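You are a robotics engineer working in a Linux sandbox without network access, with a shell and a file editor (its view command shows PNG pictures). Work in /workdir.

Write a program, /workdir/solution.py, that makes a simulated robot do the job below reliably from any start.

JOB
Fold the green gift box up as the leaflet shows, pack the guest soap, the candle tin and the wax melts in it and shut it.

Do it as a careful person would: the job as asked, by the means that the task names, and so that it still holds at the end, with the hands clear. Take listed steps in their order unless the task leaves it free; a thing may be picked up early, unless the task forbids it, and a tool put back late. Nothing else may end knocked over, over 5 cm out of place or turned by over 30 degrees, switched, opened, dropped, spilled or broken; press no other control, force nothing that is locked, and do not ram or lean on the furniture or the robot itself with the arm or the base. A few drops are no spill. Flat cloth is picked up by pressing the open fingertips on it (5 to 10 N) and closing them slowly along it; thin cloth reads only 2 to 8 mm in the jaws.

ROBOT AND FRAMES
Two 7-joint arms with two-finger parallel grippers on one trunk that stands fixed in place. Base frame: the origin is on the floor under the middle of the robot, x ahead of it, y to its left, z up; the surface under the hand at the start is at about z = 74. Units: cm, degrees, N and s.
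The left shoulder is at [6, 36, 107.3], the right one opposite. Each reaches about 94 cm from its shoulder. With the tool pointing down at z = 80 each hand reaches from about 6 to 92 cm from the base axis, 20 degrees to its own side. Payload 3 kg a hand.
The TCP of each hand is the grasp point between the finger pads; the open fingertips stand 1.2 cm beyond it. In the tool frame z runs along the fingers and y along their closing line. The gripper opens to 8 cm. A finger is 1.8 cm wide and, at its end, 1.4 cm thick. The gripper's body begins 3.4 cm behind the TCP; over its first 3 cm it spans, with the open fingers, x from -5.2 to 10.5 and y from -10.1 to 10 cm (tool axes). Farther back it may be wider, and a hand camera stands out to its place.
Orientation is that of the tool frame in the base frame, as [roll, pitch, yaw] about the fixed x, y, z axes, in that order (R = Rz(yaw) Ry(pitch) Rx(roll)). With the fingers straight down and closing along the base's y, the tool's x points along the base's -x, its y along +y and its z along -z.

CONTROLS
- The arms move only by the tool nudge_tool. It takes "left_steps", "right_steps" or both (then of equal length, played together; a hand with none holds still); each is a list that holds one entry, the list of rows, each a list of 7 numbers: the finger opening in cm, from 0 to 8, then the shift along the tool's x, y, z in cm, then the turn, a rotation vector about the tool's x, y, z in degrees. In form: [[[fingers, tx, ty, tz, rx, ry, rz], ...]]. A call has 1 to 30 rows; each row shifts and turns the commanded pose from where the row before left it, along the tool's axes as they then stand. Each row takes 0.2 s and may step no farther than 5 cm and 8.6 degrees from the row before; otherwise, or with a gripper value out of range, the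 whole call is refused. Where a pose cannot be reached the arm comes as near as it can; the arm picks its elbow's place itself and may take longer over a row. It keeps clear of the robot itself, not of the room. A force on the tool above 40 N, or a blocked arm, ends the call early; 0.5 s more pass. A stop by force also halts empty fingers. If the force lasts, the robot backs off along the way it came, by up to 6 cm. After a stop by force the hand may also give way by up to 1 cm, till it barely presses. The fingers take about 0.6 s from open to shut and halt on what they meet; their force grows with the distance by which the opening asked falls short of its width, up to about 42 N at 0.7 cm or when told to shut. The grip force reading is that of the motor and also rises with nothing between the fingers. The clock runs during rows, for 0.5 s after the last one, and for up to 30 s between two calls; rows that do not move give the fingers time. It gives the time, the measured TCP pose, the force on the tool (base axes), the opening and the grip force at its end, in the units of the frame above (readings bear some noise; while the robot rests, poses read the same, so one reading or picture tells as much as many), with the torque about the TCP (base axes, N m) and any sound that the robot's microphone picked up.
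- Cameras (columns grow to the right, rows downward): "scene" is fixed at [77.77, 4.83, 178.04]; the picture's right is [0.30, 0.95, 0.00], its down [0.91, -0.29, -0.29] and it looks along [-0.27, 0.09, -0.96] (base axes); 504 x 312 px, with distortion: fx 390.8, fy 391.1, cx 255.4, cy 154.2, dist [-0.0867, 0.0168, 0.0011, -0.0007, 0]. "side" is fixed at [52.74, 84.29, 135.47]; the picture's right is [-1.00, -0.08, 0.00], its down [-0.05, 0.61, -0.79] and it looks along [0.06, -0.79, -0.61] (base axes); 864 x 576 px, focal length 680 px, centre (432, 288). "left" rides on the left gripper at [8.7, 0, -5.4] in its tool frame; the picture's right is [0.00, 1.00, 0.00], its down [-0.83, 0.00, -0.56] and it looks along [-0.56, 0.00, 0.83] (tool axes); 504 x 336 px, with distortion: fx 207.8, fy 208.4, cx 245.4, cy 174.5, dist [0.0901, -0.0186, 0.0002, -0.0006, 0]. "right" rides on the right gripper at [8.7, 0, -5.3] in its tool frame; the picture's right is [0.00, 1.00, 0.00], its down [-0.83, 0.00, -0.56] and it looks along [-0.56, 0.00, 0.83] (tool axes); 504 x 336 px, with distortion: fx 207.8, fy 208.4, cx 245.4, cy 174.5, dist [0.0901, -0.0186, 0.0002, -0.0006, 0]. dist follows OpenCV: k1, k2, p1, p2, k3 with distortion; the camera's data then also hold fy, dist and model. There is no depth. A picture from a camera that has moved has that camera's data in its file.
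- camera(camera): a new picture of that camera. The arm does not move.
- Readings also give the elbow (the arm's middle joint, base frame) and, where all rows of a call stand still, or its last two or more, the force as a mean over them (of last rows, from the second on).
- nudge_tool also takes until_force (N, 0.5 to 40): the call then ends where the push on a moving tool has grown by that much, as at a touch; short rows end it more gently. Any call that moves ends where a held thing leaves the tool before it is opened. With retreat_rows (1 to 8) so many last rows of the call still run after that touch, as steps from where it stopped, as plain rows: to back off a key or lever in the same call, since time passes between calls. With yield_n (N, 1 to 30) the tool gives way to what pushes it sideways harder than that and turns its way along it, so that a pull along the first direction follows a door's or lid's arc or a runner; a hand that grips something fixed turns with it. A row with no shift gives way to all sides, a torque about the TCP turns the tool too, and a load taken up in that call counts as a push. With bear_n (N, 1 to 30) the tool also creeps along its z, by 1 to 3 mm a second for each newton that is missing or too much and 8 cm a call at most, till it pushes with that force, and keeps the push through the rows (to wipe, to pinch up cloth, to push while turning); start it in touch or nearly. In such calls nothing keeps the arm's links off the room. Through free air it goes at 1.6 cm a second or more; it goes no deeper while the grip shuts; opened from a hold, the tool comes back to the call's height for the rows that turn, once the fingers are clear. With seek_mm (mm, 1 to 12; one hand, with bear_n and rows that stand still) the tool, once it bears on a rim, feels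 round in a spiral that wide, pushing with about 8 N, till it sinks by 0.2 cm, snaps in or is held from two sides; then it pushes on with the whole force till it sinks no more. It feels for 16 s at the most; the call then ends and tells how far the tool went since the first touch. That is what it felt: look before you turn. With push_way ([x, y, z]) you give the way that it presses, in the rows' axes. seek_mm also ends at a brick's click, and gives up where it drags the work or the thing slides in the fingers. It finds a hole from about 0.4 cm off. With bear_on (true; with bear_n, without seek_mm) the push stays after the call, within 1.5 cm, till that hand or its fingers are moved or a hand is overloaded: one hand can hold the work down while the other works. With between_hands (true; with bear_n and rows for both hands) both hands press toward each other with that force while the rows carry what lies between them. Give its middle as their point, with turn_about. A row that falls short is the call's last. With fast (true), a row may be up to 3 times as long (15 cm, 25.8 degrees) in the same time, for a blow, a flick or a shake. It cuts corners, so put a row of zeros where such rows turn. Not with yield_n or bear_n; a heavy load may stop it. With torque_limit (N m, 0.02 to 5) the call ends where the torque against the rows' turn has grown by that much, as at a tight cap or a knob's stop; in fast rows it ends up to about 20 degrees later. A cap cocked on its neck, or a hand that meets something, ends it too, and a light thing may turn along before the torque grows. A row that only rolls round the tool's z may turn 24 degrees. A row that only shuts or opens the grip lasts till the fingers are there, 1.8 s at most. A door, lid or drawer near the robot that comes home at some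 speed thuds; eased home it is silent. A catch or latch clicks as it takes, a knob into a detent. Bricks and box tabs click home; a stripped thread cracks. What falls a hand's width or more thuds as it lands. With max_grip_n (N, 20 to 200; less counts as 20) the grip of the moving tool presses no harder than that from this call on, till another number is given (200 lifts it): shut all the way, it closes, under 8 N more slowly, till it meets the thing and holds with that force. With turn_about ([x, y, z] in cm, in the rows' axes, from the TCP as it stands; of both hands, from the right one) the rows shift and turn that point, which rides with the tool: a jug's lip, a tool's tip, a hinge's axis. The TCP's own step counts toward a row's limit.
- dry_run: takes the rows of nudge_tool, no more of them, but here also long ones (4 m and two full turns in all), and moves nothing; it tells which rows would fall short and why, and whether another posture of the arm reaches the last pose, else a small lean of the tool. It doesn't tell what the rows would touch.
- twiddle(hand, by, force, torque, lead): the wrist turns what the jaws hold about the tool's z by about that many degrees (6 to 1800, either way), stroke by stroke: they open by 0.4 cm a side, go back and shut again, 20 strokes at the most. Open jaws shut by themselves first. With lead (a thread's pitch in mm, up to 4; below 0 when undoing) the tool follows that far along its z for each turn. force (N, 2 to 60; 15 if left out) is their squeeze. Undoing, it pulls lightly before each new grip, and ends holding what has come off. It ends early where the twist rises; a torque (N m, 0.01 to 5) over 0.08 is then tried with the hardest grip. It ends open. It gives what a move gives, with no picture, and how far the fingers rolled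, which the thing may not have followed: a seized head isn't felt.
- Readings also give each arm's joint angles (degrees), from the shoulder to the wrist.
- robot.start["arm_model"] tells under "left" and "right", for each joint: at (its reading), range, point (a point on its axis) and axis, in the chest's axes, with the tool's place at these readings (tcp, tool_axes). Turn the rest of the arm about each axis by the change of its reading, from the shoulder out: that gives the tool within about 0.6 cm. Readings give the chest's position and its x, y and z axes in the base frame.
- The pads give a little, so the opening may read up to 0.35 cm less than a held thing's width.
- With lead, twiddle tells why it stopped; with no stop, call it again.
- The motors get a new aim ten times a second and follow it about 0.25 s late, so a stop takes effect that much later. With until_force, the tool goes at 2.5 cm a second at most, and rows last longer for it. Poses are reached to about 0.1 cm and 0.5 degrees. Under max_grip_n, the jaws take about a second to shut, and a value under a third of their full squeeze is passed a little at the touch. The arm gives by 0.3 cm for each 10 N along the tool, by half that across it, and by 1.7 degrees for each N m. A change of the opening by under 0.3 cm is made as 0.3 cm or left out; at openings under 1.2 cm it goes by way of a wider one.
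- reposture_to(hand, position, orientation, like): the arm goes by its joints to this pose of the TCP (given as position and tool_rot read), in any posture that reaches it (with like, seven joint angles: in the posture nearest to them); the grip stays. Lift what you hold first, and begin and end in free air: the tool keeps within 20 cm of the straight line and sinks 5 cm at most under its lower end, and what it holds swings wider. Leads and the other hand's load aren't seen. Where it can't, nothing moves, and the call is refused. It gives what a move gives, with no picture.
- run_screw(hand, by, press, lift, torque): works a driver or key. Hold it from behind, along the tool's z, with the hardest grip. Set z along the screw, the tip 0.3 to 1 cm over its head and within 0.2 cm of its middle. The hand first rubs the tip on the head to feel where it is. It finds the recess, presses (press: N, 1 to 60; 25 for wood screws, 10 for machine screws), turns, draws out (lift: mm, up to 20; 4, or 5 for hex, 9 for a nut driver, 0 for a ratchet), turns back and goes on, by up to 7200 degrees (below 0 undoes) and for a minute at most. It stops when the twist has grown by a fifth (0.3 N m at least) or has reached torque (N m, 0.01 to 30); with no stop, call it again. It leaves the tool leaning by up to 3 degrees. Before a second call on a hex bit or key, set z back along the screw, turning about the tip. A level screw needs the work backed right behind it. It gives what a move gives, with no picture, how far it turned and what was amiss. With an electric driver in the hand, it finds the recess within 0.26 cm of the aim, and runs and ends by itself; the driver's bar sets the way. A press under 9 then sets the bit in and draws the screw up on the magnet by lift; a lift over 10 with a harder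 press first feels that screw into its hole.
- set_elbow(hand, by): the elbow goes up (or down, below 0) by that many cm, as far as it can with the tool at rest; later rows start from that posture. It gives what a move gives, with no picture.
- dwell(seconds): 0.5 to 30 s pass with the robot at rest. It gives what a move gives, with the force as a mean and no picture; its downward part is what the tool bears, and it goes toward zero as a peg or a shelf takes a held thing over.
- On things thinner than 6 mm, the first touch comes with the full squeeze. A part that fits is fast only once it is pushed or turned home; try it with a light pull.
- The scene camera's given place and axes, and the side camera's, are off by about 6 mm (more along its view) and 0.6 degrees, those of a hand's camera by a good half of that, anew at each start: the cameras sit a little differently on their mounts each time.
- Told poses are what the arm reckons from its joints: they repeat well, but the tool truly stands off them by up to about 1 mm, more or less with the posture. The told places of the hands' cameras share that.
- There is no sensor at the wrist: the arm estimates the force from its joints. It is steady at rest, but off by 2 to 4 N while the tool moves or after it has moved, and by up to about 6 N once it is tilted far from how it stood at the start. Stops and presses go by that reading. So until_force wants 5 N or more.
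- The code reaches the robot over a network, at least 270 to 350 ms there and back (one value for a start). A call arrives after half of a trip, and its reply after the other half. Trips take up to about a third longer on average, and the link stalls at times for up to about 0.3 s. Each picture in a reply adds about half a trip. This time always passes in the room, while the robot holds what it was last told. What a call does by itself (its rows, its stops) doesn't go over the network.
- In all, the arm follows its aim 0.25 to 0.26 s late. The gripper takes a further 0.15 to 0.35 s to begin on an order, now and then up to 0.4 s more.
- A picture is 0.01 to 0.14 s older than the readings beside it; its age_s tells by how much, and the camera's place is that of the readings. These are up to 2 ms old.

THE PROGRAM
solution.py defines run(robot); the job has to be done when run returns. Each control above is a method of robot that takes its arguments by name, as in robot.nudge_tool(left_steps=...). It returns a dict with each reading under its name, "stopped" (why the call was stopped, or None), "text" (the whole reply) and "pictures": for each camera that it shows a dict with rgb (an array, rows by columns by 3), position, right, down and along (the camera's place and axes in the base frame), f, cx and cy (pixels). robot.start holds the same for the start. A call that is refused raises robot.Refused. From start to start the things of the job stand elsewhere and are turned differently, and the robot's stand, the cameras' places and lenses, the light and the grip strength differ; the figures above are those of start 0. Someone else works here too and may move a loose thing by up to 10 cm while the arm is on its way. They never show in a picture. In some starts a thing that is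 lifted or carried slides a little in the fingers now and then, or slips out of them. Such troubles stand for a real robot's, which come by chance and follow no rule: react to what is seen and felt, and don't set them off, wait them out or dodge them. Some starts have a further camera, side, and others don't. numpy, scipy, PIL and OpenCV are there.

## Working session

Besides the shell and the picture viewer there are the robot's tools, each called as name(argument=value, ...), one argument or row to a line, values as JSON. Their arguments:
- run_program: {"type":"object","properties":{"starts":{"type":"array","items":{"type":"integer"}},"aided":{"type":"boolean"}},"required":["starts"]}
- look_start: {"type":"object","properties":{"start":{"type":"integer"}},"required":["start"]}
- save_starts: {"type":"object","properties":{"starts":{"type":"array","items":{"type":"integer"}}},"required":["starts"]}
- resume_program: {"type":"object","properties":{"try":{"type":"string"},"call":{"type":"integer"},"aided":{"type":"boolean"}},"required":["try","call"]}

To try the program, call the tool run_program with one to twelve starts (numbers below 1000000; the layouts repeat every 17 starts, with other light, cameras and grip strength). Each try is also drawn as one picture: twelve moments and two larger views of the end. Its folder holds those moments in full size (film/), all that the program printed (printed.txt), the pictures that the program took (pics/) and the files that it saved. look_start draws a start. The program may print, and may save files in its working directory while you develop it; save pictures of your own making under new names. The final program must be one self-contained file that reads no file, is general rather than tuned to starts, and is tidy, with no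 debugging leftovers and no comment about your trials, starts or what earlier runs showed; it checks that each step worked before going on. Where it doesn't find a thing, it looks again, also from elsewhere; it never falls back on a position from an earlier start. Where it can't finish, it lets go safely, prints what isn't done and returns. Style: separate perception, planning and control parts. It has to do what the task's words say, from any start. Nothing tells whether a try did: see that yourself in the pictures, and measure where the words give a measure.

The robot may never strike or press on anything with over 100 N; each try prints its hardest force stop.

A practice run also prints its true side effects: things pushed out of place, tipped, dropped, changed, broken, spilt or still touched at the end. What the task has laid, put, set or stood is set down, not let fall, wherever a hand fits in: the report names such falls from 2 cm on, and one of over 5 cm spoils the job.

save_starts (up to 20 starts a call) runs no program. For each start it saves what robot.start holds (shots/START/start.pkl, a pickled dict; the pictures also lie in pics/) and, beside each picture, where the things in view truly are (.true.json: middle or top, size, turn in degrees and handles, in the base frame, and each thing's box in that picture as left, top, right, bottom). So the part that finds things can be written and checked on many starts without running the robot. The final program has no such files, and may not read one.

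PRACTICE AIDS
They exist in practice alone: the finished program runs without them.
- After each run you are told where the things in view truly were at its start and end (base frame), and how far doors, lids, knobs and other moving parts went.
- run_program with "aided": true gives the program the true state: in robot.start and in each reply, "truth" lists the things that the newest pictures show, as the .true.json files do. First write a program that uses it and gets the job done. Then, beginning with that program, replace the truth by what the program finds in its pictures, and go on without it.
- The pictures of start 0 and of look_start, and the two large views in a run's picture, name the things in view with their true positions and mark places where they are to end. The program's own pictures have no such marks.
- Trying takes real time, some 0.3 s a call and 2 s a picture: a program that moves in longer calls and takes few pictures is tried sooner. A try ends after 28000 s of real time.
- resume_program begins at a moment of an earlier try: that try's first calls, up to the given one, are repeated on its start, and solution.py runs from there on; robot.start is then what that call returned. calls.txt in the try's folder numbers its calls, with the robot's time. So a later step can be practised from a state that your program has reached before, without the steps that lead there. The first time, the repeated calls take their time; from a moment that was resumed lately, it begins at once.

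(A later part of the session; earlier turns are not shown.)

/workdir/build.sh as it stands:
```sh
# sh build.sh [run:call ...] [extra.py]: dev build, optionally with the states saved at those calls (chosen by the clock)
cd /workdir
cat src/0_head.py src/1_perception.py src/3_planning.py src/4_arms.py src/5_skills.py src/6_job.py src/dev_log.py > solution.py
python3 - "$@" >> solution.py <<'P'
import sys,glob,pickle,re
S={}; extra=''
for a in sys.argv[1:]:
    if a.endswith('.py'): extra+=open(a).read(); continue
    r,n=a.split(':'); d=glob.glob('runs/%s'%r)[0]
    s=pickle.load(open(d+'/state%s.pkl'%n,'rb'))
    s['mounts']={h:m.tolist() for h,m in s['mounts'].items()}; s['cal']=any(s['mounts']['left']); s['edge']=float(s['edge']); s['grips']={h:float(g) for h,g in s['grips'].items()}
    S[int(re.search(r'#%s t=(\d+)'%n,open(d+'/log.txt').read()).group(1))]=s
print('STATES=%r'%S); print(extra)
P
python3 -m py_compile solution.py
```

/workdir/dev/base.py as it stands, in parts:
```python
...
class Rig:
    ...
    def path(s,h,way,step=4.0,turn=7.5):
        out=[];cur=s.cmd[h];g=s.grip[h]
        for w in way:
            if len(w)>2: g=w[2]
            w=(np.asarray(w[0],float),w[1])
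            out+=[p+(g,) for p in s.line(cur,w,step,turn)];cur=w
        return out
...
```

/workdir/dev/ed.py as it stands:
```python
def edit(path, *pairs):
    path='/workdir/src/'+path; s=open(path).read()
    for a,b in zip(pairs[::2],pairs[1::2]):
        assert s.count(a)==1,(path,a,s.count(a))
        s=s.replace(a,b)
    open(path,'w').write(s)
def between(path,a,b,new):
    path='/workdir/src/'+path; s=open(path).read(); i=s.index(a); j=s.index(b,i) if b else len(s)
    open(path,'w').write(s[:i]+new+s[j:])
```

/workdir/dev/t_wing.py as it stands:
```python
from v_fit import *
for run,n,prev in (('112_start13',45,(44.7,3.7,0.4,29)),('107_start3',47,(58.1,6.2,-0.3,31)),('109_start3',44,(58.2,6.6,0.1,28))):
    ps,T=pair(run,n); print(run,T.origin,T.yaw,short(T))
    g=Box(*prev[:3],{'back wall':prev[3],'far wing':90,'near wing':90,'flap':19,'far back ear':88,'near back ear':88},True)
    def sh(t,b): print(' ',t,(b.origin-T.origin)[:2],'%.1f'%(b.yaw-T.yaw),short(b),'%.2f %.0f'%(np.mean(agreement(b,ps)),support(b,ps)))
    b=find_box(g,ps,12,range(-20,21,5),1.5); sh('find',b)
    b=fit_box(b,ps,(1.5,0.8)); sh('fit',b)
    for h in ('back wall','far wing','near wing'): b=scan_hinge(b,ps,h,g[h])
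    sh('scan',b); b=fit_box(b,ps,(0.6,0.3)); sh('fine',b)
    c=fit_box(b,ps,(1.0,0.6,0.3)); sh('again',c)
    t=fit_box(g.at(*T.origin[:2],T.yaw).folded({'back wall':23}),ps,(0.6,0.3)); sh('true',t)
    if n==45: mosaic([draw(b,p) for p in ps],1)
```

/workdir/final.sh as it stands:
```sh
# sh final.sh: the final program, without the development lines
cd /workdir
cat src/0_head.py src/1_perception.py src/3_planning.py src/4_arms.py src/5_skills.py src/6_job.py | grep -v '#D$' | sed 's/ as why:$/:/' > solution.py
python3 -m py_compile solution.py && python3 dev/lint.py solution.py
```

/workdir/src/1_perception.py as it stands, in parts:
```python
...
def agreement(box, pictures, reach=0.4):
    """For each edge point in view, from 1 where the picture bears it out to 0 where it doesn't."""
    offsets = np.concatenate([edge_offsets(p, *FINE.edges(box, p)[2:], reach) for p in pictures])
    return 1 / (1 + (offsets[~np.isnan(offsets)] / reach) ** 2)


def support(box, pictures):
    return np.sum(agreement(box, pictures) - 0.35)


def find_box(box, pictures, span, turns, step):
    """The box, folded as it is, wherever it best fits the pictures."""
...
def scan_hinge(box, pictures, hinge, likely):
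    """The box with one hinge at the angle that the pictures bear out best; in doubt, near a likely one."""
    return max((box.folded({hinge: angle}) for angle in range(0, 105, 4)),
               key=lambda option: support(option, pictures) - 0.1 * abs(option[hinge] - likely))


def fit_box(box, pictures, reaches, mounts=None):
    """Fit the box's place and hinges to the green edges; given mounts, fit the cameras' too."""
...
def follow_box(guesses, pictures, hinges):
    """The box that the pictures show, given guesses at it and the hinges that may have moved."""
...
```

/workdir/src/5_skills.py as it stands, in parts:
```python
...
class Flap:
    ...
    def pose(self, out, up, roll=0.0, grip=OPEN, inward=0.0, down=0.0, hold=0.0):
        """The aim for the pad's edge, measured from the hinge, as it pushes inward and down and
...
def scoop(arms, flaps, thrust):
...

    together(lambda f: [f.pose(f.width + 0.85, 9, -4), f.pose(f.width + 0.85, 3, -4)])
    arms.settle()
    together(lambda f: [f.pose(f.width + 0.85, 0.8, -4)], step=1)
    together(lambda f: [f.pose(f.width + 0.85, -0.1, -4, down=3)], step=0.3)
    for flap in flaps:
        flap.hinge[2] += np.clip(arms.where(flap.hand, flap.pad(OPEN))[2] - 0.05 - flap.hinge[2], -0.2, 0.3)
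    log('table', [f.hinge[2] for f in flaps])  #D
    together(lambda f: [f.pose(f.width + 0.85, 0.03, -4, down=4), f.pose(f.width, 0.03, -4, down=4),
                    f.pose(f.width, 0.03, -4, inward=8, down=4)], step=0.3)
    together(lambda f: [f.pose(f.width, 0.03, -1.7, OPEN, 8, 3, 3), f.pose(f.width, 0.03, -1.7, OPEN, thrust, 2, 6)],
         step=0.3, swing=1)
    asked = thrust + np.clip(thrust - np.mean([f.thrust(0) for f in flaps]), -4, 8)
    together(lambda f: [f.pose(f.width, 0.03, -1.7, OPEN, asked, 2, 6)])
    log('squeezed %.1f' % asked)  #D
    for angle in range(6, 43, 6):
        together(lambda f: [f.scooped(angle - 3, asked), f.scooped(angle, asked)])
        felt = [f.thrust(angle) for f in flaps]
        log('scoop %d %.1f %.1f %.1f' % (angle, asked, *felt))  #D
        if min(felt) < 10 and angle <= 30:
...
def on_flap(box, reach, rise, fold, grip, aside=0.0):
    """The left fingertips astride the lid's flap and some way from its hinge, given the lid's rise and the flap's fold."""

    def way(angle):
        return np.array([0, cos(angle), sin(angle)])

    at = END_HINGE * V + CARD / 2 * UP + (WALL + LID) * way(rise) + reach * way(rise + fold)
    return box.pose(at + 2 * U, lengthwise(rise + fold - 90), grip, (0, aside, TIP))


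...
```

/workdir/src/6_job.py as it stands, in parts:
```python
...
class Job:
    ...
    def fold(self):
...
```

```bash
cd /workdir && python3 - <<'P'
import sys; sys.path.insert(0,'dev')
from ed import *
between('1_perception.py','def follow_box','# ------','''def follow_box(guesses, pictures, hinges):
    """The box that the pictures show, given guesses at it and the hinges that may have moved."""

    def fits():
        for guess in guesses:
            box = fit_box(find_box(guess, pictures, 12, range(-20, 21, 5), 1.5), pictures, (1.5, 0.8))
            for hinge in hinges:
                box = scan_hinge(box, pictures, hinge, guess[hinge])
            for reaches in ((0.6, 0.3), (1.0, 0.6, 0.3)):
                box = fit_box(box, pictures, reaches)
                yield box

    options = []
    for option in fits():
        options.append(option)
        if np.mean(agreement(option, pictures)) > 0.88:
            break
    return max(options, key=lambda option: support(option, pictures))


''')
P
sh final.sh; sh build.sh; cd dev; cat v_fit.py; python3 t_wing.py
```

```text
undefined: []
unused: ['run']
long lines: [(1289, 123)] lines 1852
from P import *
from v_pic import load
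import glob
def mounts_of(run): 
    f=sorted(glob.glob(f'/workdir/runs/{run}/state*.pkl'),key=lambda f:int(f.split('state')[-1][:-4]))[-1]; return pickle.load(open(f,'rb'))['mounts']
def pair(run,n):
    m=mounts_of(run); o=[]
    for k in (n-1,n):
        d=pickle.load(open(f'/workdir/runs/{run}/pic{k}.pkl','rb')); o.append(Picture(d['camera'],d['data'],m[d['camera']]))
    return o,tbox(d['truth'])
if __name__=='__main__':
    run,n,h=sys.argv[1],int(sys.argv[2]),sys.argv[3]; ps,T=pair(run,n)
    print(short(T)); print([(a,round(float(support(T.folded({h:a}),ps)))) for a in range(0,105,4)])
    mosaic([draw(T.folded({h:float(a)}),ps[0]) for a in sys.argv[4:]],2)
112_start13 [45.6  3.4 74. ] 2.0 BW=24 FBE=87 FFE=90 FS=89 FW=90 F=18 FW=89 IW=89 NBE=88 NFE=90 NS=89 NW=90 WT=90
  find [-0.9  1.8] -1.6 BW=29 FBE=88 FW=90 F=19 NBE=88 NW=90 0.23 -30
  fit [-0.47  1.78] -1.1 BW=29 FBE=88 FW=90 F=19 NBE=88 NW=90 0.46 29
  scan [-0.47  1.78] -1.1 BW=28 FBE=88 FW=92 F=19 NBE=88 NW=92 0.47 32
  fine [-0.13  1.34] -0.5 BW=27 FBE=88 FW=93 F=19 NBE=89 NW=90 0.65 79
  again [-0.07  0.14] 0.0 BW=23 FBE=90 FW=89 F=19 NBE=89 NW=90 0.93 151
  true [-0.04 -0.  ] 0.1 BW=23 FBE=88 FW=89 F=19 NBE=87 NW=90 0.95 157
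107_start3 [59.2  6.1 74. ] 2.0 BW=26 FBE=88 FFE=90 FS=89 FW=90 F=-4 FW=89 IW=91 NBE=87 NFE=90 NS=89 NW=90 WT=88
  find [-1.1  1.6] -2.3 BW=31 FBE=88 FW=90 F=19 NBE=88 NW=90 0.14 -54
  fit [0.13 1.46] -0.6 BW=30 FBE=88 FW=90 F=19 NBE=88 NW=90 0.55 52
  scan [0.13 1.46] -0.6 BW=28 FBE=88 FW=92 F=19 NBE=88 NW=88 0.54 49
  fine [0.1  0.76] -0.5 BW=26 FBE=89 FW=90 F=19 NBE=90 NW=89 0.66 82
  again [0.13 0.07] -0.2 BW=21 FBE=91 FW=85 F=19 NBE=89 NW=85 0.85 133
  true [ 0.13 -0.05] -0.3 BW=24 FBE=89 FW=89 F=19 NBE=88 NW=90 0.87 139
109_start3 [59.1  6.6 74. ] 2.0 BW=24 FBE=88 FFE=90 FS=89 FW=90 F=30 FW=89 IW=90 NBE=87 NFE=90 NS=89 NW=90 WT=90
  find [-0.9  1.5] -1.9 BW=28 FBE=88 FW=90 F=19 NBE=88 NW=90 0.16 -50
  fit [0.02 0.03] 0.3 BW=25 FBE=90 FW=93 F=19 NBE=90 NW=92 0.75 105
  scan [0.02 0.03] 0.3 BW=24 FBE=90 FW=84 F=19 NBE=90 NW=92 0.75 105
  fine [ 0.18 -0.1 ] -0.1 BW=26 FBE=89 FW=93 F=19 NBE=87 NW=94 0.88 139
  again [ 0.19 -0.14] -0.1 BW=26 FBE=89 FW=93 F=19 NBE=87 NW=93 0.89 138
  true [ 0.18 -0.09] -0.1 BW=23 FBE=89 FW=90 F=19 NBE=88 NW=90 0.86 136
```

```bash
cd /workdir && python3 - <<'P'
import sys; sys.path.insert(0,'dev')
from ed import *
edit('5_skills.py','''"""The left fingertips astride the lid's flap and some way from its hinge, given the lid's rise and the flap's fold."""''','''"""The left fingertips astride the flap, some way from its hinge, given the lid's rise and the flap's fold."""''',
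'''f.pose(f.width, 0.03, -4, down=4),
                    f.pose''','''f.pose(f.width, 0.03, -4, down=4),
                        f.pose''',
'''OPEN, thrust, 2, 6)],
         step=0.3''','''OPEN, thrust, 2, 6)],
             step=0.3''')
P
sh final.sh; sh build.sh
```

```text
undefined: []
unused: ['run']
long lines: [] lines 1852
```

run_program(
  starts=[9,1,3,6,7,12],
  aided=true,
)

```text
start 9: the program ran to its end; ended at 924 s after 415 calls; force stops 0; side effects: none; picture: runs/113_start9/film.png
truly, at the start (base frame, cm): green gift box middle [66.3, 14.7, 74.1], turned 2.0 degrees; guest soap middle [59.3, -25.4, 75.1], turned 88.0 degrees; green gift box inside top [66.3, 14.9, 74.3], turned 2.0 degrees; candle tin middle [70.5, -18.2, 75.1], turned -165.0 degrees; wax melts middle [66.9, -28.1, 75.0], turned -27.0 degrees; green gift box left side middle [55.6, 14.4, 74.1], turned to 0.0 degrees (shut 90.0, open 0.0); green gift box left back ear middle [55.3, 25.5, 74.1], turned to 0.0 degrees (shut 90.0, open 0.0); green gift box left front ear middle [56.0, 3.1, 74.1], turned to -0.0 degrees (shut 90.0, open 0.0); green gift box back wall middle [66.0, 25.9, 74.1], turned to -0.0 degrees (shut 90.0, open 0.0); green gift box front wall middle [66.6, 3.5, 74.1], turned to -0.0 degrees (shut 90.0, open 0.0); green gift box wall top middle [66.7, 0.7, 74.1], turned to -0.0 degrees (shut 90.0, open 0.0); green gift box left lid wing middle [56.0, 36.6, 74.1], turned to 0.0 degrees (shut 90.0, open 0.0); green gift box inner wall middle [66.8, -2.1, 74.1], turned to 0.0 degrees (shut 90.0, open 0.0); green gift box right side middle [77.0, 15.0, 74.1], turned to 0.0 degrees (shut 90.0, open 0.0); green gift box lid middle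 [65.7, 36.5, 74.1], turned to 0.0 degrees (shut 90.0, open 0.0); green gift box right back ear middle [76.6, 26.1, 74.1], turned to 0.0 degrees (shut 90.0, open 0.0)
truly, at the end (base frame, cm): green gift box middle [62.6, 1.7, 74.1], turned -2.0 degrees; guest soap middle [65.0, 4.9, 75.4], turned 88.0 degrees; green gift box inside top [62.6, 1.8, 74.3], turned -2.0 degrees; candle tin middle [59.0, 4.5, 75.4], turned 118.0 degrees; wax melts middle [62.7, -1.8, 75.3], turned -92.0 degrees; green gift box wall top middle [62.3, -6.7, 79.2], turned to 88.6 degrees (shut 90.0, open 0.0); green gift box right front ear middle [67.6, -6.8, 76.7], turned to 89.6 degrees (shut 90.0, open 0.0); green gift box lid flap middle [62.4, -5.9, 77.1], turned to 87.1 degrees (shut 90.0, open 0.0); green gift box front wall middle [62.3, -7.0, 76.7], turned to 89.4 degrees (shut 90.0, open 0.0); green gift box inner wall middle [62.3, -6.3, 76.7], turned to 90.6 degrees (shut 90.0, open 0.0); green gift box lid middle [62.6, 2.4, 79.1], turned to 92.6 degrees (shut 90.0, open 0.0); green gift box left front ear middle [57.1, -6.5, 76.7], turned to 89.6 degrees (shut 90.0, open 0.0); green gift box right lid wing middle [70.3, 1.8, 77.2], turned to 90.5 degrees (shut 90.0, open 0.0); green gift box right side middle [70.8, 1.4, 76.7], turned to 89.2 degrees (shut 90.0, open 0.0); green gift box left lid wing middle [54.9, 2.3, 77.2], turned to 88.9 degrees (shut 90.0, open 0.0); green gift box left side middle [54.4, 1.9, 76.7], turned to 89.2 degrees (shut 90.0, open 0.0)
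truly, parts that move: green gift box left side turns from 90 (shut) to 0 (open) degrees: 0 at the start, 0 to 140.6 on the way, 89.2 at the end; green gift box left back ear turns from 90 (shut) to 0 (open) degrees: 0 at the start, -7.8 to 167.9 on the way, 89.5 at the end; green gift box left front ear turns from 90 (shut) to 0 (open) degrees: -0 at the start, -7.7 to 170 on the way, 89.6 at the end; green gift box back wall turns from 90 (shut) to 0 (open) degrees: -0 at the start, -0.1 to 90.5 on the way, 87.5 at the end; green gift box front wall turns from 90 (shut) to 0 (open) degrees: -0 at the start, -0.1 to 90.6 on the way, 89.4 at the end; green gift box wall top turns from 90 (shut) to 0 (open) degrees: -0 at the start, -0 to 96.9 on the way, 88.6 at the end; green gift box left lid wing turns from 90 (shut) to 0 (open) degrees: 0 at the start, 0 to 161.7 on the way, 88.9 at the end; green gift box inner wall turns from 90 (shut) to 0 (open) degrees: 0 at the start, 0 to 108.2 on the way, 90.6 at the end
The box is folded, packed and shut.

start 1: the program ran to its end; ended at 1311 s after 593 calls; force stops 0; side effects: none; picture: runs/113_start1/film.png
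truly, at the start (base frame, cm): green gift box middle [57.3, 4.2, 74.1], turned -13.0 degrees; guest soap middle [42.4, -15.7, 75.1], turned 46.0 degrees; green gift box inside top [57.3, 4.3, 74.3], turned -13.0 degrees; candle tin middle [71.3, -14.5, 75.1], turned -150.0 degrees; wax melts middle [74.8, -27.8, 75.0], turned -30.0 degrees; green gift box back wall middle [59.9, 15.0, 74.1], turned to -0.0 degrees (shut 90.0, open 0.0); green gift box left back ear middle [49.5, 17.4, 74.1], turned to 0.0 degrees (shut 90.0, open 0.0); green gift box inner wall middle [53.4, -12.2, 74.1], turned to 0.0 degrees (shut 90.0, open 0.0); green gift box lid middle [62.3, 25.4, 74.1], turned to 0.0 degrees (shut 90.0, open 0.0); green gift box left side middle [46.9, 6.6, 74.1], turned to 0.0 degrees (shut 90.0, open 0.0); green gift box left lid wing middle [53.0, 27.9, 74.1], turned to 0.0 degrees (shut 90.0, open 0.0); green gift box wall top middle [54.1, -9.5, 74.1], turned to -0.0 degrees (shut 90.0, open 0.0); green gift box right back ear middle [70.2, 12.5, 74.1], turned to 0.0 degrees (shut 90.0, open 0.0); green gift box front wall middle [54.7, -6.7, 74.1], turned to -0.0 degrees (shut 90.0, open 0.0); green gift box right lid wing middle [71.8, 23.5, 74.1], turned to 0.0 degrees (shut 90.0, open 0.0); green gift box left front ear middle [44.3, -4.3, 74.1], turned to -0.0 degrees (shut 90.0, open 0.0)
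truly, at the end (base frame, cm): green gift box middle [53.9, 6.9, 74.1], turned -5.0 degrees; guest soap middle [56.6, 7.4, 75.4], turned 53.0 degrees; green gift box inside top [53.9, 7.0, 74.3], turned -5.0 degrees; candle tin middle [50.0, 8.2, 75.4], turned 137.0 degrees; wax melts middle [52.3, 2.0, 75.3], turned -95.0 degrees; green gift box lid flap middle [54.8, 17.7, 92.7], turned to 58.5 degrees (shut 90.0, open 0.0); green gift box lid middle [55.0, 19.9, 83.6], turned to 77.6 degrees (shut 90.0, open 0.0); green gift box right lid wing middle [62.4, 17.3, 83.8], turned to 91.8 degrees (shut 90.0, open 0.0); green gift box wall top middle [53.3, -1.5, 79.2], turned to 84.3 degrees (shut 90.0, open 0.0); green gift box left lid wing middle [47.2, 18.6, 83.8], turned to 90.3 degrees (shut 90.0, open 0.0); green gift box right front ear middle [58.5, -1.9, 76.7], turned to 89.9 degrees (shut 90.0, open 0.0); green gift box front wall middle [53.2, -1.8, 76.7], turned to 89.5 degrees (shut 90.0, open 0.0); green gift box inner wall middle [53.3, -1.1, 76.8], turned to 94.8 degrees (shut 90.0, open 0.0); green gift box right side middle [62.1, 6.2, 76.7], turned to 88.8 degrees (shut 90.0, open 0.0); green gift box left front ear middle [48.0, -1.0, 76.7], turned to 89.9 degrees (shut 90.0, open 0.0); green gift box right back ear middle [60.0, 14.0, 76.7], turned to 103.6 degrees (shut 90.0, open 0.0)
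truly, parts that move: green gift box back wall turns from 90 (shut) to 0 (open) degrees: -0 at the start, -3.3 to 32.2 on the way, 32.2 at the end; green gift box left back ear turns from 90 (shut) to 0 (open) degrees: 0 at the start, -10.3 to 172 on the way, 171.9 at the end; green gift box inner wall turns from 90 (shut) to 0 (open) degrees: 0 at the start, 0 to 140 on the way, 94.8 at the end; green gift box lid turns from 90 (shut) to 0 (open) degrees: 0 at the start, -1.8 to 127.4 on the way, 77.6 at the end; green gift box left side turns from 90 (shut) to 0 (open) degrees: 0 at the start, 0 to 142 on the way, 88.8 at the end; green gift box left lid wing turns from 90 (shut) to 0 (open) degrees: 0 at the start, 0 to 163.3 on the way, 90.3 at the end; green gift box wall top turns from 90 (shut) to 0 (open) degrees: -0 at the start, -0 to 88.7 on the way, 84.3 at the end; green gift box right back ear turns from 90 (shut) to 0 (open) degrees: 0 at the start, -16.4 to 172 on the way, 103.6 at the end
Setback: right hand out of reach, approached as far as the arm can: row 5 (row 5: the arm is stretched; short by 2.7 cm and 1.0 degrees)
Setback: stopped in row 17 (right hand): the held thing left the tool; the commanded pose is now the measured one
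Stopped: could not shut the lid. Not done: shut the box.

start 3: the program ran to its end; ended at 882 s after 411 calls; force stops 0; side effects: none; picture: runs/113_start3/film.png
truly, at the start (base frame, cm): green gift box middle [65.1, 7.7, 74.1], turned -12.0 degrees; guest soap middle [53.3, -17.6, 75.1], turned -57.0 degrees; green gift box inside top [65.1, 7.8, 74.3], turned -12.0 degrees; candle tin middle [53.4, -33.8, 75.1], turned 172.0 degrees; wax melts middle [63.9, -21.4, 75.0], turned -1.0 degrees; green gift box left back ear middle [57.1, 20.8, 74.1], turned to 0.0 degrees (shut 90.0, open 0.0); green gift box left side middle [54.7, 9.9, 74.1], turned to -0.0 degrees (shut 90.0, open 0.0); green gift box back wall middle [67.5, 18.6, 74.1], turned to -0.0 degrees (shut 90.0, open 0.0); green gift box left lid wing middle [60.4, 31.4, 74.1], turned to 0.0 degrees (shut 90.0, open 0.0); green gift box lid middle [69.8, 29.0, 74.1], turned to 0.0 degrees (shut 90.0, open 0.0); green gift box left front ear middle [52.3, -1.1, 74.1], turned to -0.0 degrees (shut 90.0, open 0.0); green gift box right back ear middle [77.9, 16.3, 74.1], turned to 0.0 degrees (shut 90.0, open 0.0); green gift box front wall middle [62.7, -3.3, 74.1], turned to -0.0 degrees (shut 90.0, open 0.0); green gift box right side middle [75.5, 5.4, 74.1], turned to -0.0 degrees (shut 90.0, open 0.0); green gift box inner wall middle [61.5, -8.8, 74.1], turned to 0.0 degrees (shut 90.0, open 0.0); green gift box wall top middle [62.1, -6.0, 74.1], turned to -0.0 degrees (shut 90.0, open 0.0)
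truly, at the end (base frame, cm): green gift box middle [59.4, 6.0, 74.1], turned 3.0 degrees; guest soap middle [61.7, 9.3, 75.4], turned -88.0 degrees; green gift box inside top [59.4, 6.2, 74.3], turned 3.0 degrees; candle tin middle [55.5, 8.4, 75.4], turned 84.0 degrees; wax melts middle [59.7, 2.3, 75.3], turned -88.0 degrees; green gift box wall top middle [59.8, -2.3, 79.2], turned to 89.6 degrees (shut 90.0, open 0.0); green gift box right front ear middle [65.0, -2.1, 76.7], turned to 89.6 degrees (shut 90.0, open 0.0); green gift box lid flap middle [59.7, -1.5, 77.0], turned to 86.7 degrees (shut 90.0, open 0.0); green gift box front wall middle [59.8, -2.7, 76.7], turned to 89.4 degrees (shut 90.0, open 0.0); green gift box inner wall middle [59.8, -2.0, 76.7], turned to 89.6 degrees (shut 90.0, open 0.0); green gift box lid middle [59.4, 6.7, 79.1], turned to 93.0 degrees (shut 90.0, open 0.0); green gift box left front ear middle [54.5, -2.6, 76.7], turned to 89.6 degrees (shut 90.0, open 0.0); green gift box right lid wing middle [67.1, 6.7, 77.1], turned to 89.0 degrees (shut 90.0, open 0.0); green gift box right side middle [67.6, 6.4, 76.7], turned to 89.3 degrees (shut 90.0, open 0.0); green gift box left lid wing middle [51.7, 6.1, 77.1], turned to 89.2 degrees (shut 90.0, open 0.0); green gift box left side middle [51.2, 5.6, 76.7], turned to 89.3 degrees (shut 90.0, open 0.0)
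truly, parts that move: green gift box left back ear turns from 90 (shut) to 0 (open) degrees: 0 at the start, -6.5 to 167.6 on the way, 89.4 at the end; green gift box left side turns from 90 (shut) to 0 (open) degrees: -0 at the start, -0 to 139.9 on the way, 89.3 at the end; green gift box back wall turns from 90 (shut) to 0 (open) degrees: -0 at the start, -0.1 to 90.5 on the way, 87.5 at the end; green gift box left lid wing turns from 90 (shut) to 0 (open) degrees: 0 at the start, 0 to 163.4 on the way, 89.2 at the end; green gift box lid turns from 90 (shut) to 0 (open) degrees: 0 at the start, -1.4 to 93 on the way, 93 at the end; green gift box left front ear turns from 90 (shut) to 0 (open) degrees: -0 at the start, -6.4 to 169.8 on the way, 89.6 at the end; green gift box right back ear turns from 90 (shut) to 0 (open) degrees: 0 at the start, -16.6 to 170.6 on the way, 89.5 at the end; green gift box front wall turns from 90 (shut) to 0 (open) degrees: -0 at the start, -0.1 to 90.6 on the way, 89.4 at the end
Setback: the guest soap is not squarely in the jaws
The box is folded, packed and shut.

start 6: the program ran to its end; ended at 888 s after 398 calls; force stops 0; side effects: none; picture: runs/113_start6/film.png
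truly, at the start (base frame, cm): green gift box middle [58.0, -5.0, 74.1], turned -2.0 degrees; guest soap middle [44.0, -22.3, 75.1], turned -26.0 degrees; green gift box inside top [58.0, -4.8, 74.3], turned -2.0 degrees; candle tin middle [64.4, -35.8, 75.1], turned -15.0 degrees; wax melts middle [46.7, -32.6, 75.0], turned 111.0 degrees; green gift box back wall middle [58.5, 6.2, 74.1], turned to -0.0 degrees (shut 90.0, open 0.0); green gift box right back ear middle [69.1, 5.7, 74.1], turned to 0.0 degrees (shut 90.0, open 0.0); green gift box right side middle [68.7, -5.4, 74.1], turned to -0.0 degrees (shut 90.0, open 0.0); green gift box lid middle [58.9, 16.8, 74.1], turned to 0.0 degrees (shut 90.0, open 0.0); green gift box left back ear middle [47.8, 6.6, 74.1], turned to 0.0 degrees (shut 90.0, open 0.0); green gift box right lid wing middle [68.6, 16.7, 74.1], turned to 0.0 degrees (shut 90.0, open 0.0); green gift box left side middle [47.4, -4.5, 74.1], turned to -0.0 degrees (shut 90.0, open 0.0); green gift box left lid wing middle [49.3, 17.6, 74.1], turned to 0.0 degrees (shut 90.0, open 0.0); green gift box front wall middle [57.5, -16.2, 74.1], turned to -0.0 degrees (shut 90.0, open 0.0); gift box leaflet middle [89.5, 11.9, 87.3], turned -103.0 degrees; green gift box right front ear middle [68.2, -16.7, 74.1], turned to -0.0 degrees (shut 90.0, open 0.0)
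truly, at the end (base frame, cm): green gift box middle [52.6, 5.1, 74.1], turned 3.0 degrees; guest soap middle [54.7, 8.2, 75.4], turned -87.0 degrees; green gift box inside top [52.6, 5.2, 74.3], turned 3.0 degrees; candle tin middle [48.5, 7.5, 75.4], turned -102.0 degrees; wax melts middle [52.9, 1.1, 75.3], turned 93.0 degrees; green gift box wall top middle [53.0, -3.3, 79.2], turned to 89.2 degrees (shut 90.0, open 0.0); green gift box right front ear middle [58.2, -3.0, 76.7], turned to 89.6 degrees (shut 90.0, open 0.0); green gift box lid flap middle [53.0, -2.5, 76.9], turned to 86.6 degrees (shut 90.0, open 0.0); green gift box front wall middle [53.0, -3.6, 76.7], turned to 89.4 degrees (shut 90.0, open 0.0); green gift box inner wall middle [53.0, -2.9, 76.7], turned to 89.9 degrees (shut 90.0, open 0.0); green gift box lid middle [52.6, 5.8, 79.1], turned to 93.1 degrees (shut 90.0, open 0.0); green gift box left front ear middle [47.8, -3.5, 76.7], turned to 89.6 degrees (shut 90.0, open 0.0); green gift box right lid wing middle [60.3, 5.8, 77.1], turned to 90.1 degrees (shut 90.0, open 0.0); green gift box right side middle [60.8, 5.4, 76.7], turned to 89.3 degrees (shut 90.0, open 0.0); green gift box left lid wing middle [44.9, 5.1, 77.1], turned to 89.9 degrees (shut 90.0, open 0.0); green gift box left side middle [44.4, 4.7, 76.7], turned to 89.3 degrees (shut 90.0, open 0.0)
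truly, parts that move: green gift box back wall turns from 90 (shut) to 0 (open) degrees: -0 at the start, -0.7 to 90.5 on the way, 87.5 at the end; green gift box right back ear turns from 90 (shut) to 0 (open) degrees: 0 at the start, -16 to 167.5 on the way, 89.5 at the end; green gift box right side turns from 90 (shut) to 0 (open) degrees: -0 at the start, -0 to 144.6 on the way, 89.3 at the end; green gift box lid turns from 90 (shut) to 0 (open) degrees: 0 at the start, -1.4 to 93.1 on the way, 93.1 at the end; green gift box left back ear turns from 90 (shut) to 0 (open) degrees: 0 at the start, -7 to 170.7 on the way, 89.4 at the end; green gift box right lid wing turns from 90 (shut) to 0 (open) degrees: 0 at the start, 0 to 164.9 on the way, 90.1 at the end; green gift box left side turns from 90 (shut) to 0 (open) degrees: -0 at the start, -0 to 140.2 on the way, 89.3 at the end; green gift box left lid wing turns from 90 (shut) to 0 (open) degrees: 0 at the start, 0 to 164.9 on the way, 89.9 at the end
The box is folded, packed and shut.

start 7: the program ran to its end; ended at 1030 s after 470 calls; force stops 2, the hardest at 45 N; side effects: none; picture: runs/113_start7/film.png
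truly, at the start (base frame, cm): green gift box middle [60.3, 12.1, 74.1], turned 7.0 degrees; guest soap middle [62.8, -20.6, 75.1], turned 101.0 degrees; green gift box inside top [60.3, 12.3, 74.3], turned 7.0 degrees; candle tin middle [75.5, -21.7, 75.1], turned 33.0 degrees; wax melts middle [78.4, -7.5, 75.0], turned -159.0 degrees; green gift box left back ear middle [48.4, 21.9, 74.1], turned to 0.0 degrees (shut 90.0, open 0.0); green gift box back wall middle [59.0, 23.2, 74.1], turned to -0.0 degrees (shut 90.0, open 0.0); green gift box left side middle [49.7, 10.9, 74.1], turned to -0.0 degrees (shut 90.0, open 0.0); green gift box left lid wing middle [48.1, 33.0, 74.1], turned to 0.0 degrees (shut 90.0, open 0.0); green gift box lid middle [57.7, 33.8, 74.1], turned to 0.0 degrees (shut 90.0, open 0.0); green gift box right back ear middle [69.6, 24.4, 74.1], turned to 0.0 degrees (shut 90.0, open 0.0); green gift box left front ear middle [51.0, -0.3, 74.1], turned to -0.0 degrees (shut 90.0, open 0.0); green gift box right side middle [70.9, 13.4, 74.1], turned to -0.0 degrees (shut 90.0, open 0.0); green gift box front wall middle [61.6, 1.0, 74.1], turned to -0.0 degrees (shut 90.0, open 0.0); green gift box inner wall middle [62.3, -4.6, 74.1], turned to 0.0 degrees (shut 90.0, open 0.0); green gift box right lid wing middle [67.3, 35.3, 74.1], turned to 0.0 degrees (shut 90.0, open 0.0)
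truly, at the end (base frame, cm): green gift box middle [53.8, 5.8, 74.1], turned -2.0 degrees; guest soap middle [56.4, 9.0, 75.4], turned 87.0 degrees; green gift box inside top [53.8, 5.9, 74.3], turned -2.0 degrees; candle tin middle [50.6, 8.5, 75.4], turned 121.0 degrees; wax melts middle [53.8, 2.0, 75.3], turned -92.0 degrees; green gift box wall top middle [53.5, -2.6, 79.2], turned to 87.8 degrees (shut 90.0, open 0.0); green gift box right front ear middle [58.8, -2.8, 76.7], turned to 89.6 degrees (shut 90.0, open 0.0); green gift box lid flap middle [53.6, -1.8, 77.0], turned to 86.7 degrees (shut 90.0, open 0.0); green gift box front wall middle [53.5, -2.9, 76.7], turned to 89.4 degrees (shut 90.0, open 0.0); green gift box inner wall middle [53.5, -2.2, 76.7], turned to 91.3 degrees (shut 90.0, open 0.0); green gift box lid middle [53.8, 6.5, 79.1], turned to 93.0 degrees (shut 90.0, open 0.0); green gift box left front ear middle [48.3, -2.4, 76.7], turned to 89.6 degrees (shut 90.0, open 0.0); green gift box right lid wing middle [61.5, 5.9, 77.1], turned to 90.3 degrees (shut 90.0, open 0.0); green gift box right side middle [62.0, 5.5, 76.7], turned to 89.3 degrees (shut 90.0, open 0.0); green gift box left lid wing middle [46.2, 6.4, 77.1], turned to 90.6 degrees (shut 90.0, open 0.0); green gift box left side middle [45.6, 6.0, 76.7], turned to 89.3 degrees (shut 90.0, open 0.0)
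truly, parts that move: green gift box left back ear turns from 90 (shut) to 0 (open) degrees: 0 at the start, -7.5 to 167.5 on the way, 89.4 at the end; green gift box back wall turns from 90 (shut) to 0 (open) degrees: -0 at the start, -0.7 to 90.5 on the way, 87.5 at the end; green gift box left side turns from 90 (shut) to 0 (open) degrees: -0 at the start, -0 to 140.5 on the way, 89.3 at the end; green gift box left lid wing turns from 90 (shut) to 0 (open) degrees: 0 at the start, 0 to 165 on the way, 90.6 at the end; green gift box lid turns from 90 (shut) to 0 (open) degrees: 0 at the start, -1.3 to 93 on the way, 93 at the end; green gift box right back ear turns from 90 (shut) to 0 (open) degrees: 0 at the start, -15.3 to 167.4 on the way, 89.5 at the end; green gift box left front ear turns from 90 (shut) to 0 (open) degrees: -0 at the start, -7.4 to 170.4 on the way, 89.6 at the end; green gift box right side turns from 90 (shut) to 0 (open) degrees: -0 at the start, -0 to 144.4 on the way, 89.3 at the end
Setback: stopped in row 3 (right hand): the force on the tool passed its limit at 40 N (the readings are from after the stop); the commanded pose is now the measured one
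Setback: stopped in row 3 (right hand): the force on the tool passed its limit at 45 N (the readings are from after the stop); the commanded pose is now the measured one
The box is folded, packed and shut.

start 12: the program ran to its end; ended at 945 s after 428 calls; force stops 0; side effects: none; picture: runs/113_start12/film.png
truly, at the start (base frame, cm): green gift box middle [58.4, 11.4, 74.1], turned 7.0 degrees; guest soap middle [60.3, -15.7, 75.1], turned 165.0 degrees; green gift box inside top [58.4, 11.6, 74.3], turned 7.0 degrees; candle tin middle [43.3, -11.2, 75.1], turned 161.0 degrees; wax melts middle [35.9, -9.2, 75.0], turned 106.0 degrees; green gift box back wall middle [57.0, 22.5, 74.1], turned to -0.0 degrees (shut 90.0, open 0.0); green gift box right back ear middle [67.6, 23.7, 74.1], turned to 0.0 degrees (shut 90.0, open 0.0); green gift box left back ear middle [46.5, 21.2, 74.1], turned to 0.0 degrees (shut 90.0, open 0.0); green gift box right side middle [69.0, 12.7, 74.1], turned to -0.0 degrees (shut 90.0, open 0.0); green gift box lid middle [55.8, 33.1, 74.1], turned to 0.0 degrees (shut 90.0, open 0.0); green gift box left side middle [47.8, 10.1, 74.1], turned to -0.0 degrees (shut 90.0, open 0.0); green gift box right lid wing middle [65.3, 34.6, 74.1], turned to 0.0 degrees (shut 90.0, open 0.0); green gift box inner wall middle [60.4, -5.3, 74.1], turned to 0.0 degrees (shut 90.0, open 0.0); green gift box left lid wing middle [46.1, 32.2, 74.1], turned to 0.0 degrees (shut 90.0, open 0.0); green gift box wall top middle [60.1, -2.5, 74.1], turned to -0.0 degrees (shut 90.0, open 0.0); green gift box front wall middle [59.7, 0.3, 74.1], turned to -0.0 degrees (shut 90.0, open 0.0)
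truly, at the end (base frame, cm): green gift box middle [49.2, 4.7, 74.1], turned -2.0 degrees; guest soap middle [51.7, 7.9, 75.4], turned 88.0 degrees; green gift box inside top [49.2, 4.8, 74.3], turned -2.0 degrees; candle tin middle [45.9, 7.3, 75.4], turned -112.0 degrees; wax melts middle [49.1, 0.8, 75.3], turned 87.0 degrees; green gift box wall top middle [48.9, -3.7, 79.2], turned to 88.8 degrees (shut 90.0, open 0.0); green gift box right front ear middle [54.1, -3.9, 76.7], turned to 89.6 degrees (shut 90.0, open 0.0); green gift box lid flap middle [48.9, -2.9, 76.9], turned to 86.5 degrees (shut 90.0, open 0.0); green gift box front wall middle [48.9, -4.0, 76.7], turned to 89.4 degrees (shut 90.0, open 0.0); green gift box inner wall middle [48.9, -3.3, 76.7], turned to 90.4 degrees (shut 90.0, open 0.0); green gift box lid middle [49.2, 5.4, 79.0], turned to 93.2 degrees (shut 90.0, open 0.0); green gift box left front ear middle [43.6, -3.5, 76.7], turned to 89.6 degrees (shut 90.0, open 0.0); green gift box right lid wing middle [56.9, 4.8, 77.1], turned to 89.8 degrees (shut 90.0, open 0.0); green gift box right side middle [57.4, 4.3, 76.7], turned to 89.4 degrees (shut 90.0, open 0.0); green gift box left lid wing middle [41.5, 5.3, 77.1], turned to 90.2 degrees (shut 90.0, open 0.0); green gift box left side middle [41.0, 5.0, 76.7], turned to 89.4 degrees (shut 90.0, open 0.0)
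truly, parts that move: green gift box back wall turns from 90 (shut) to 0 (open) degrees: -0 at the start, -0.1 to 90.5 on the way, 87.5 at the end; green gift box right back ear turns from 90 (shut) to 0 (open) degrees: 0 at the start, -16.9 to 167.2 on the way, 89.5 at the end; green gift box left back ear turns from 90 (shut) to 0 (open) degrees: 0 at the start, -13 to 170.4 on the way, 89.4 at the end; green gift box right side turns from 90 (shut) to 0 (open) degrees: -0 at the start, -0 to 145 on the way, 89.4 at the end; green gift box lid turns from 90 (shut) to 0 (open) degrees: 0 at the start, -1.4 to 93.2 on the way, 93.2 at the end; green gift box left side turns from 90 (shut) to 0 (open) degrees: -0 at the start, -0 to 143.2 on the way, 89.4 at the end; green gift box right lid wing turns from 90 (shut) to 0 (open) degrees: 0 at the start, 0 to 163.5 on the way, 89.8 at the end; green gift box inner wall turns from 90 (shut) to 0 (open) degrees: 0 at the start, 0 to 108.7 on the way, 90.4 at the end
The box is folded, packed and shut.
```

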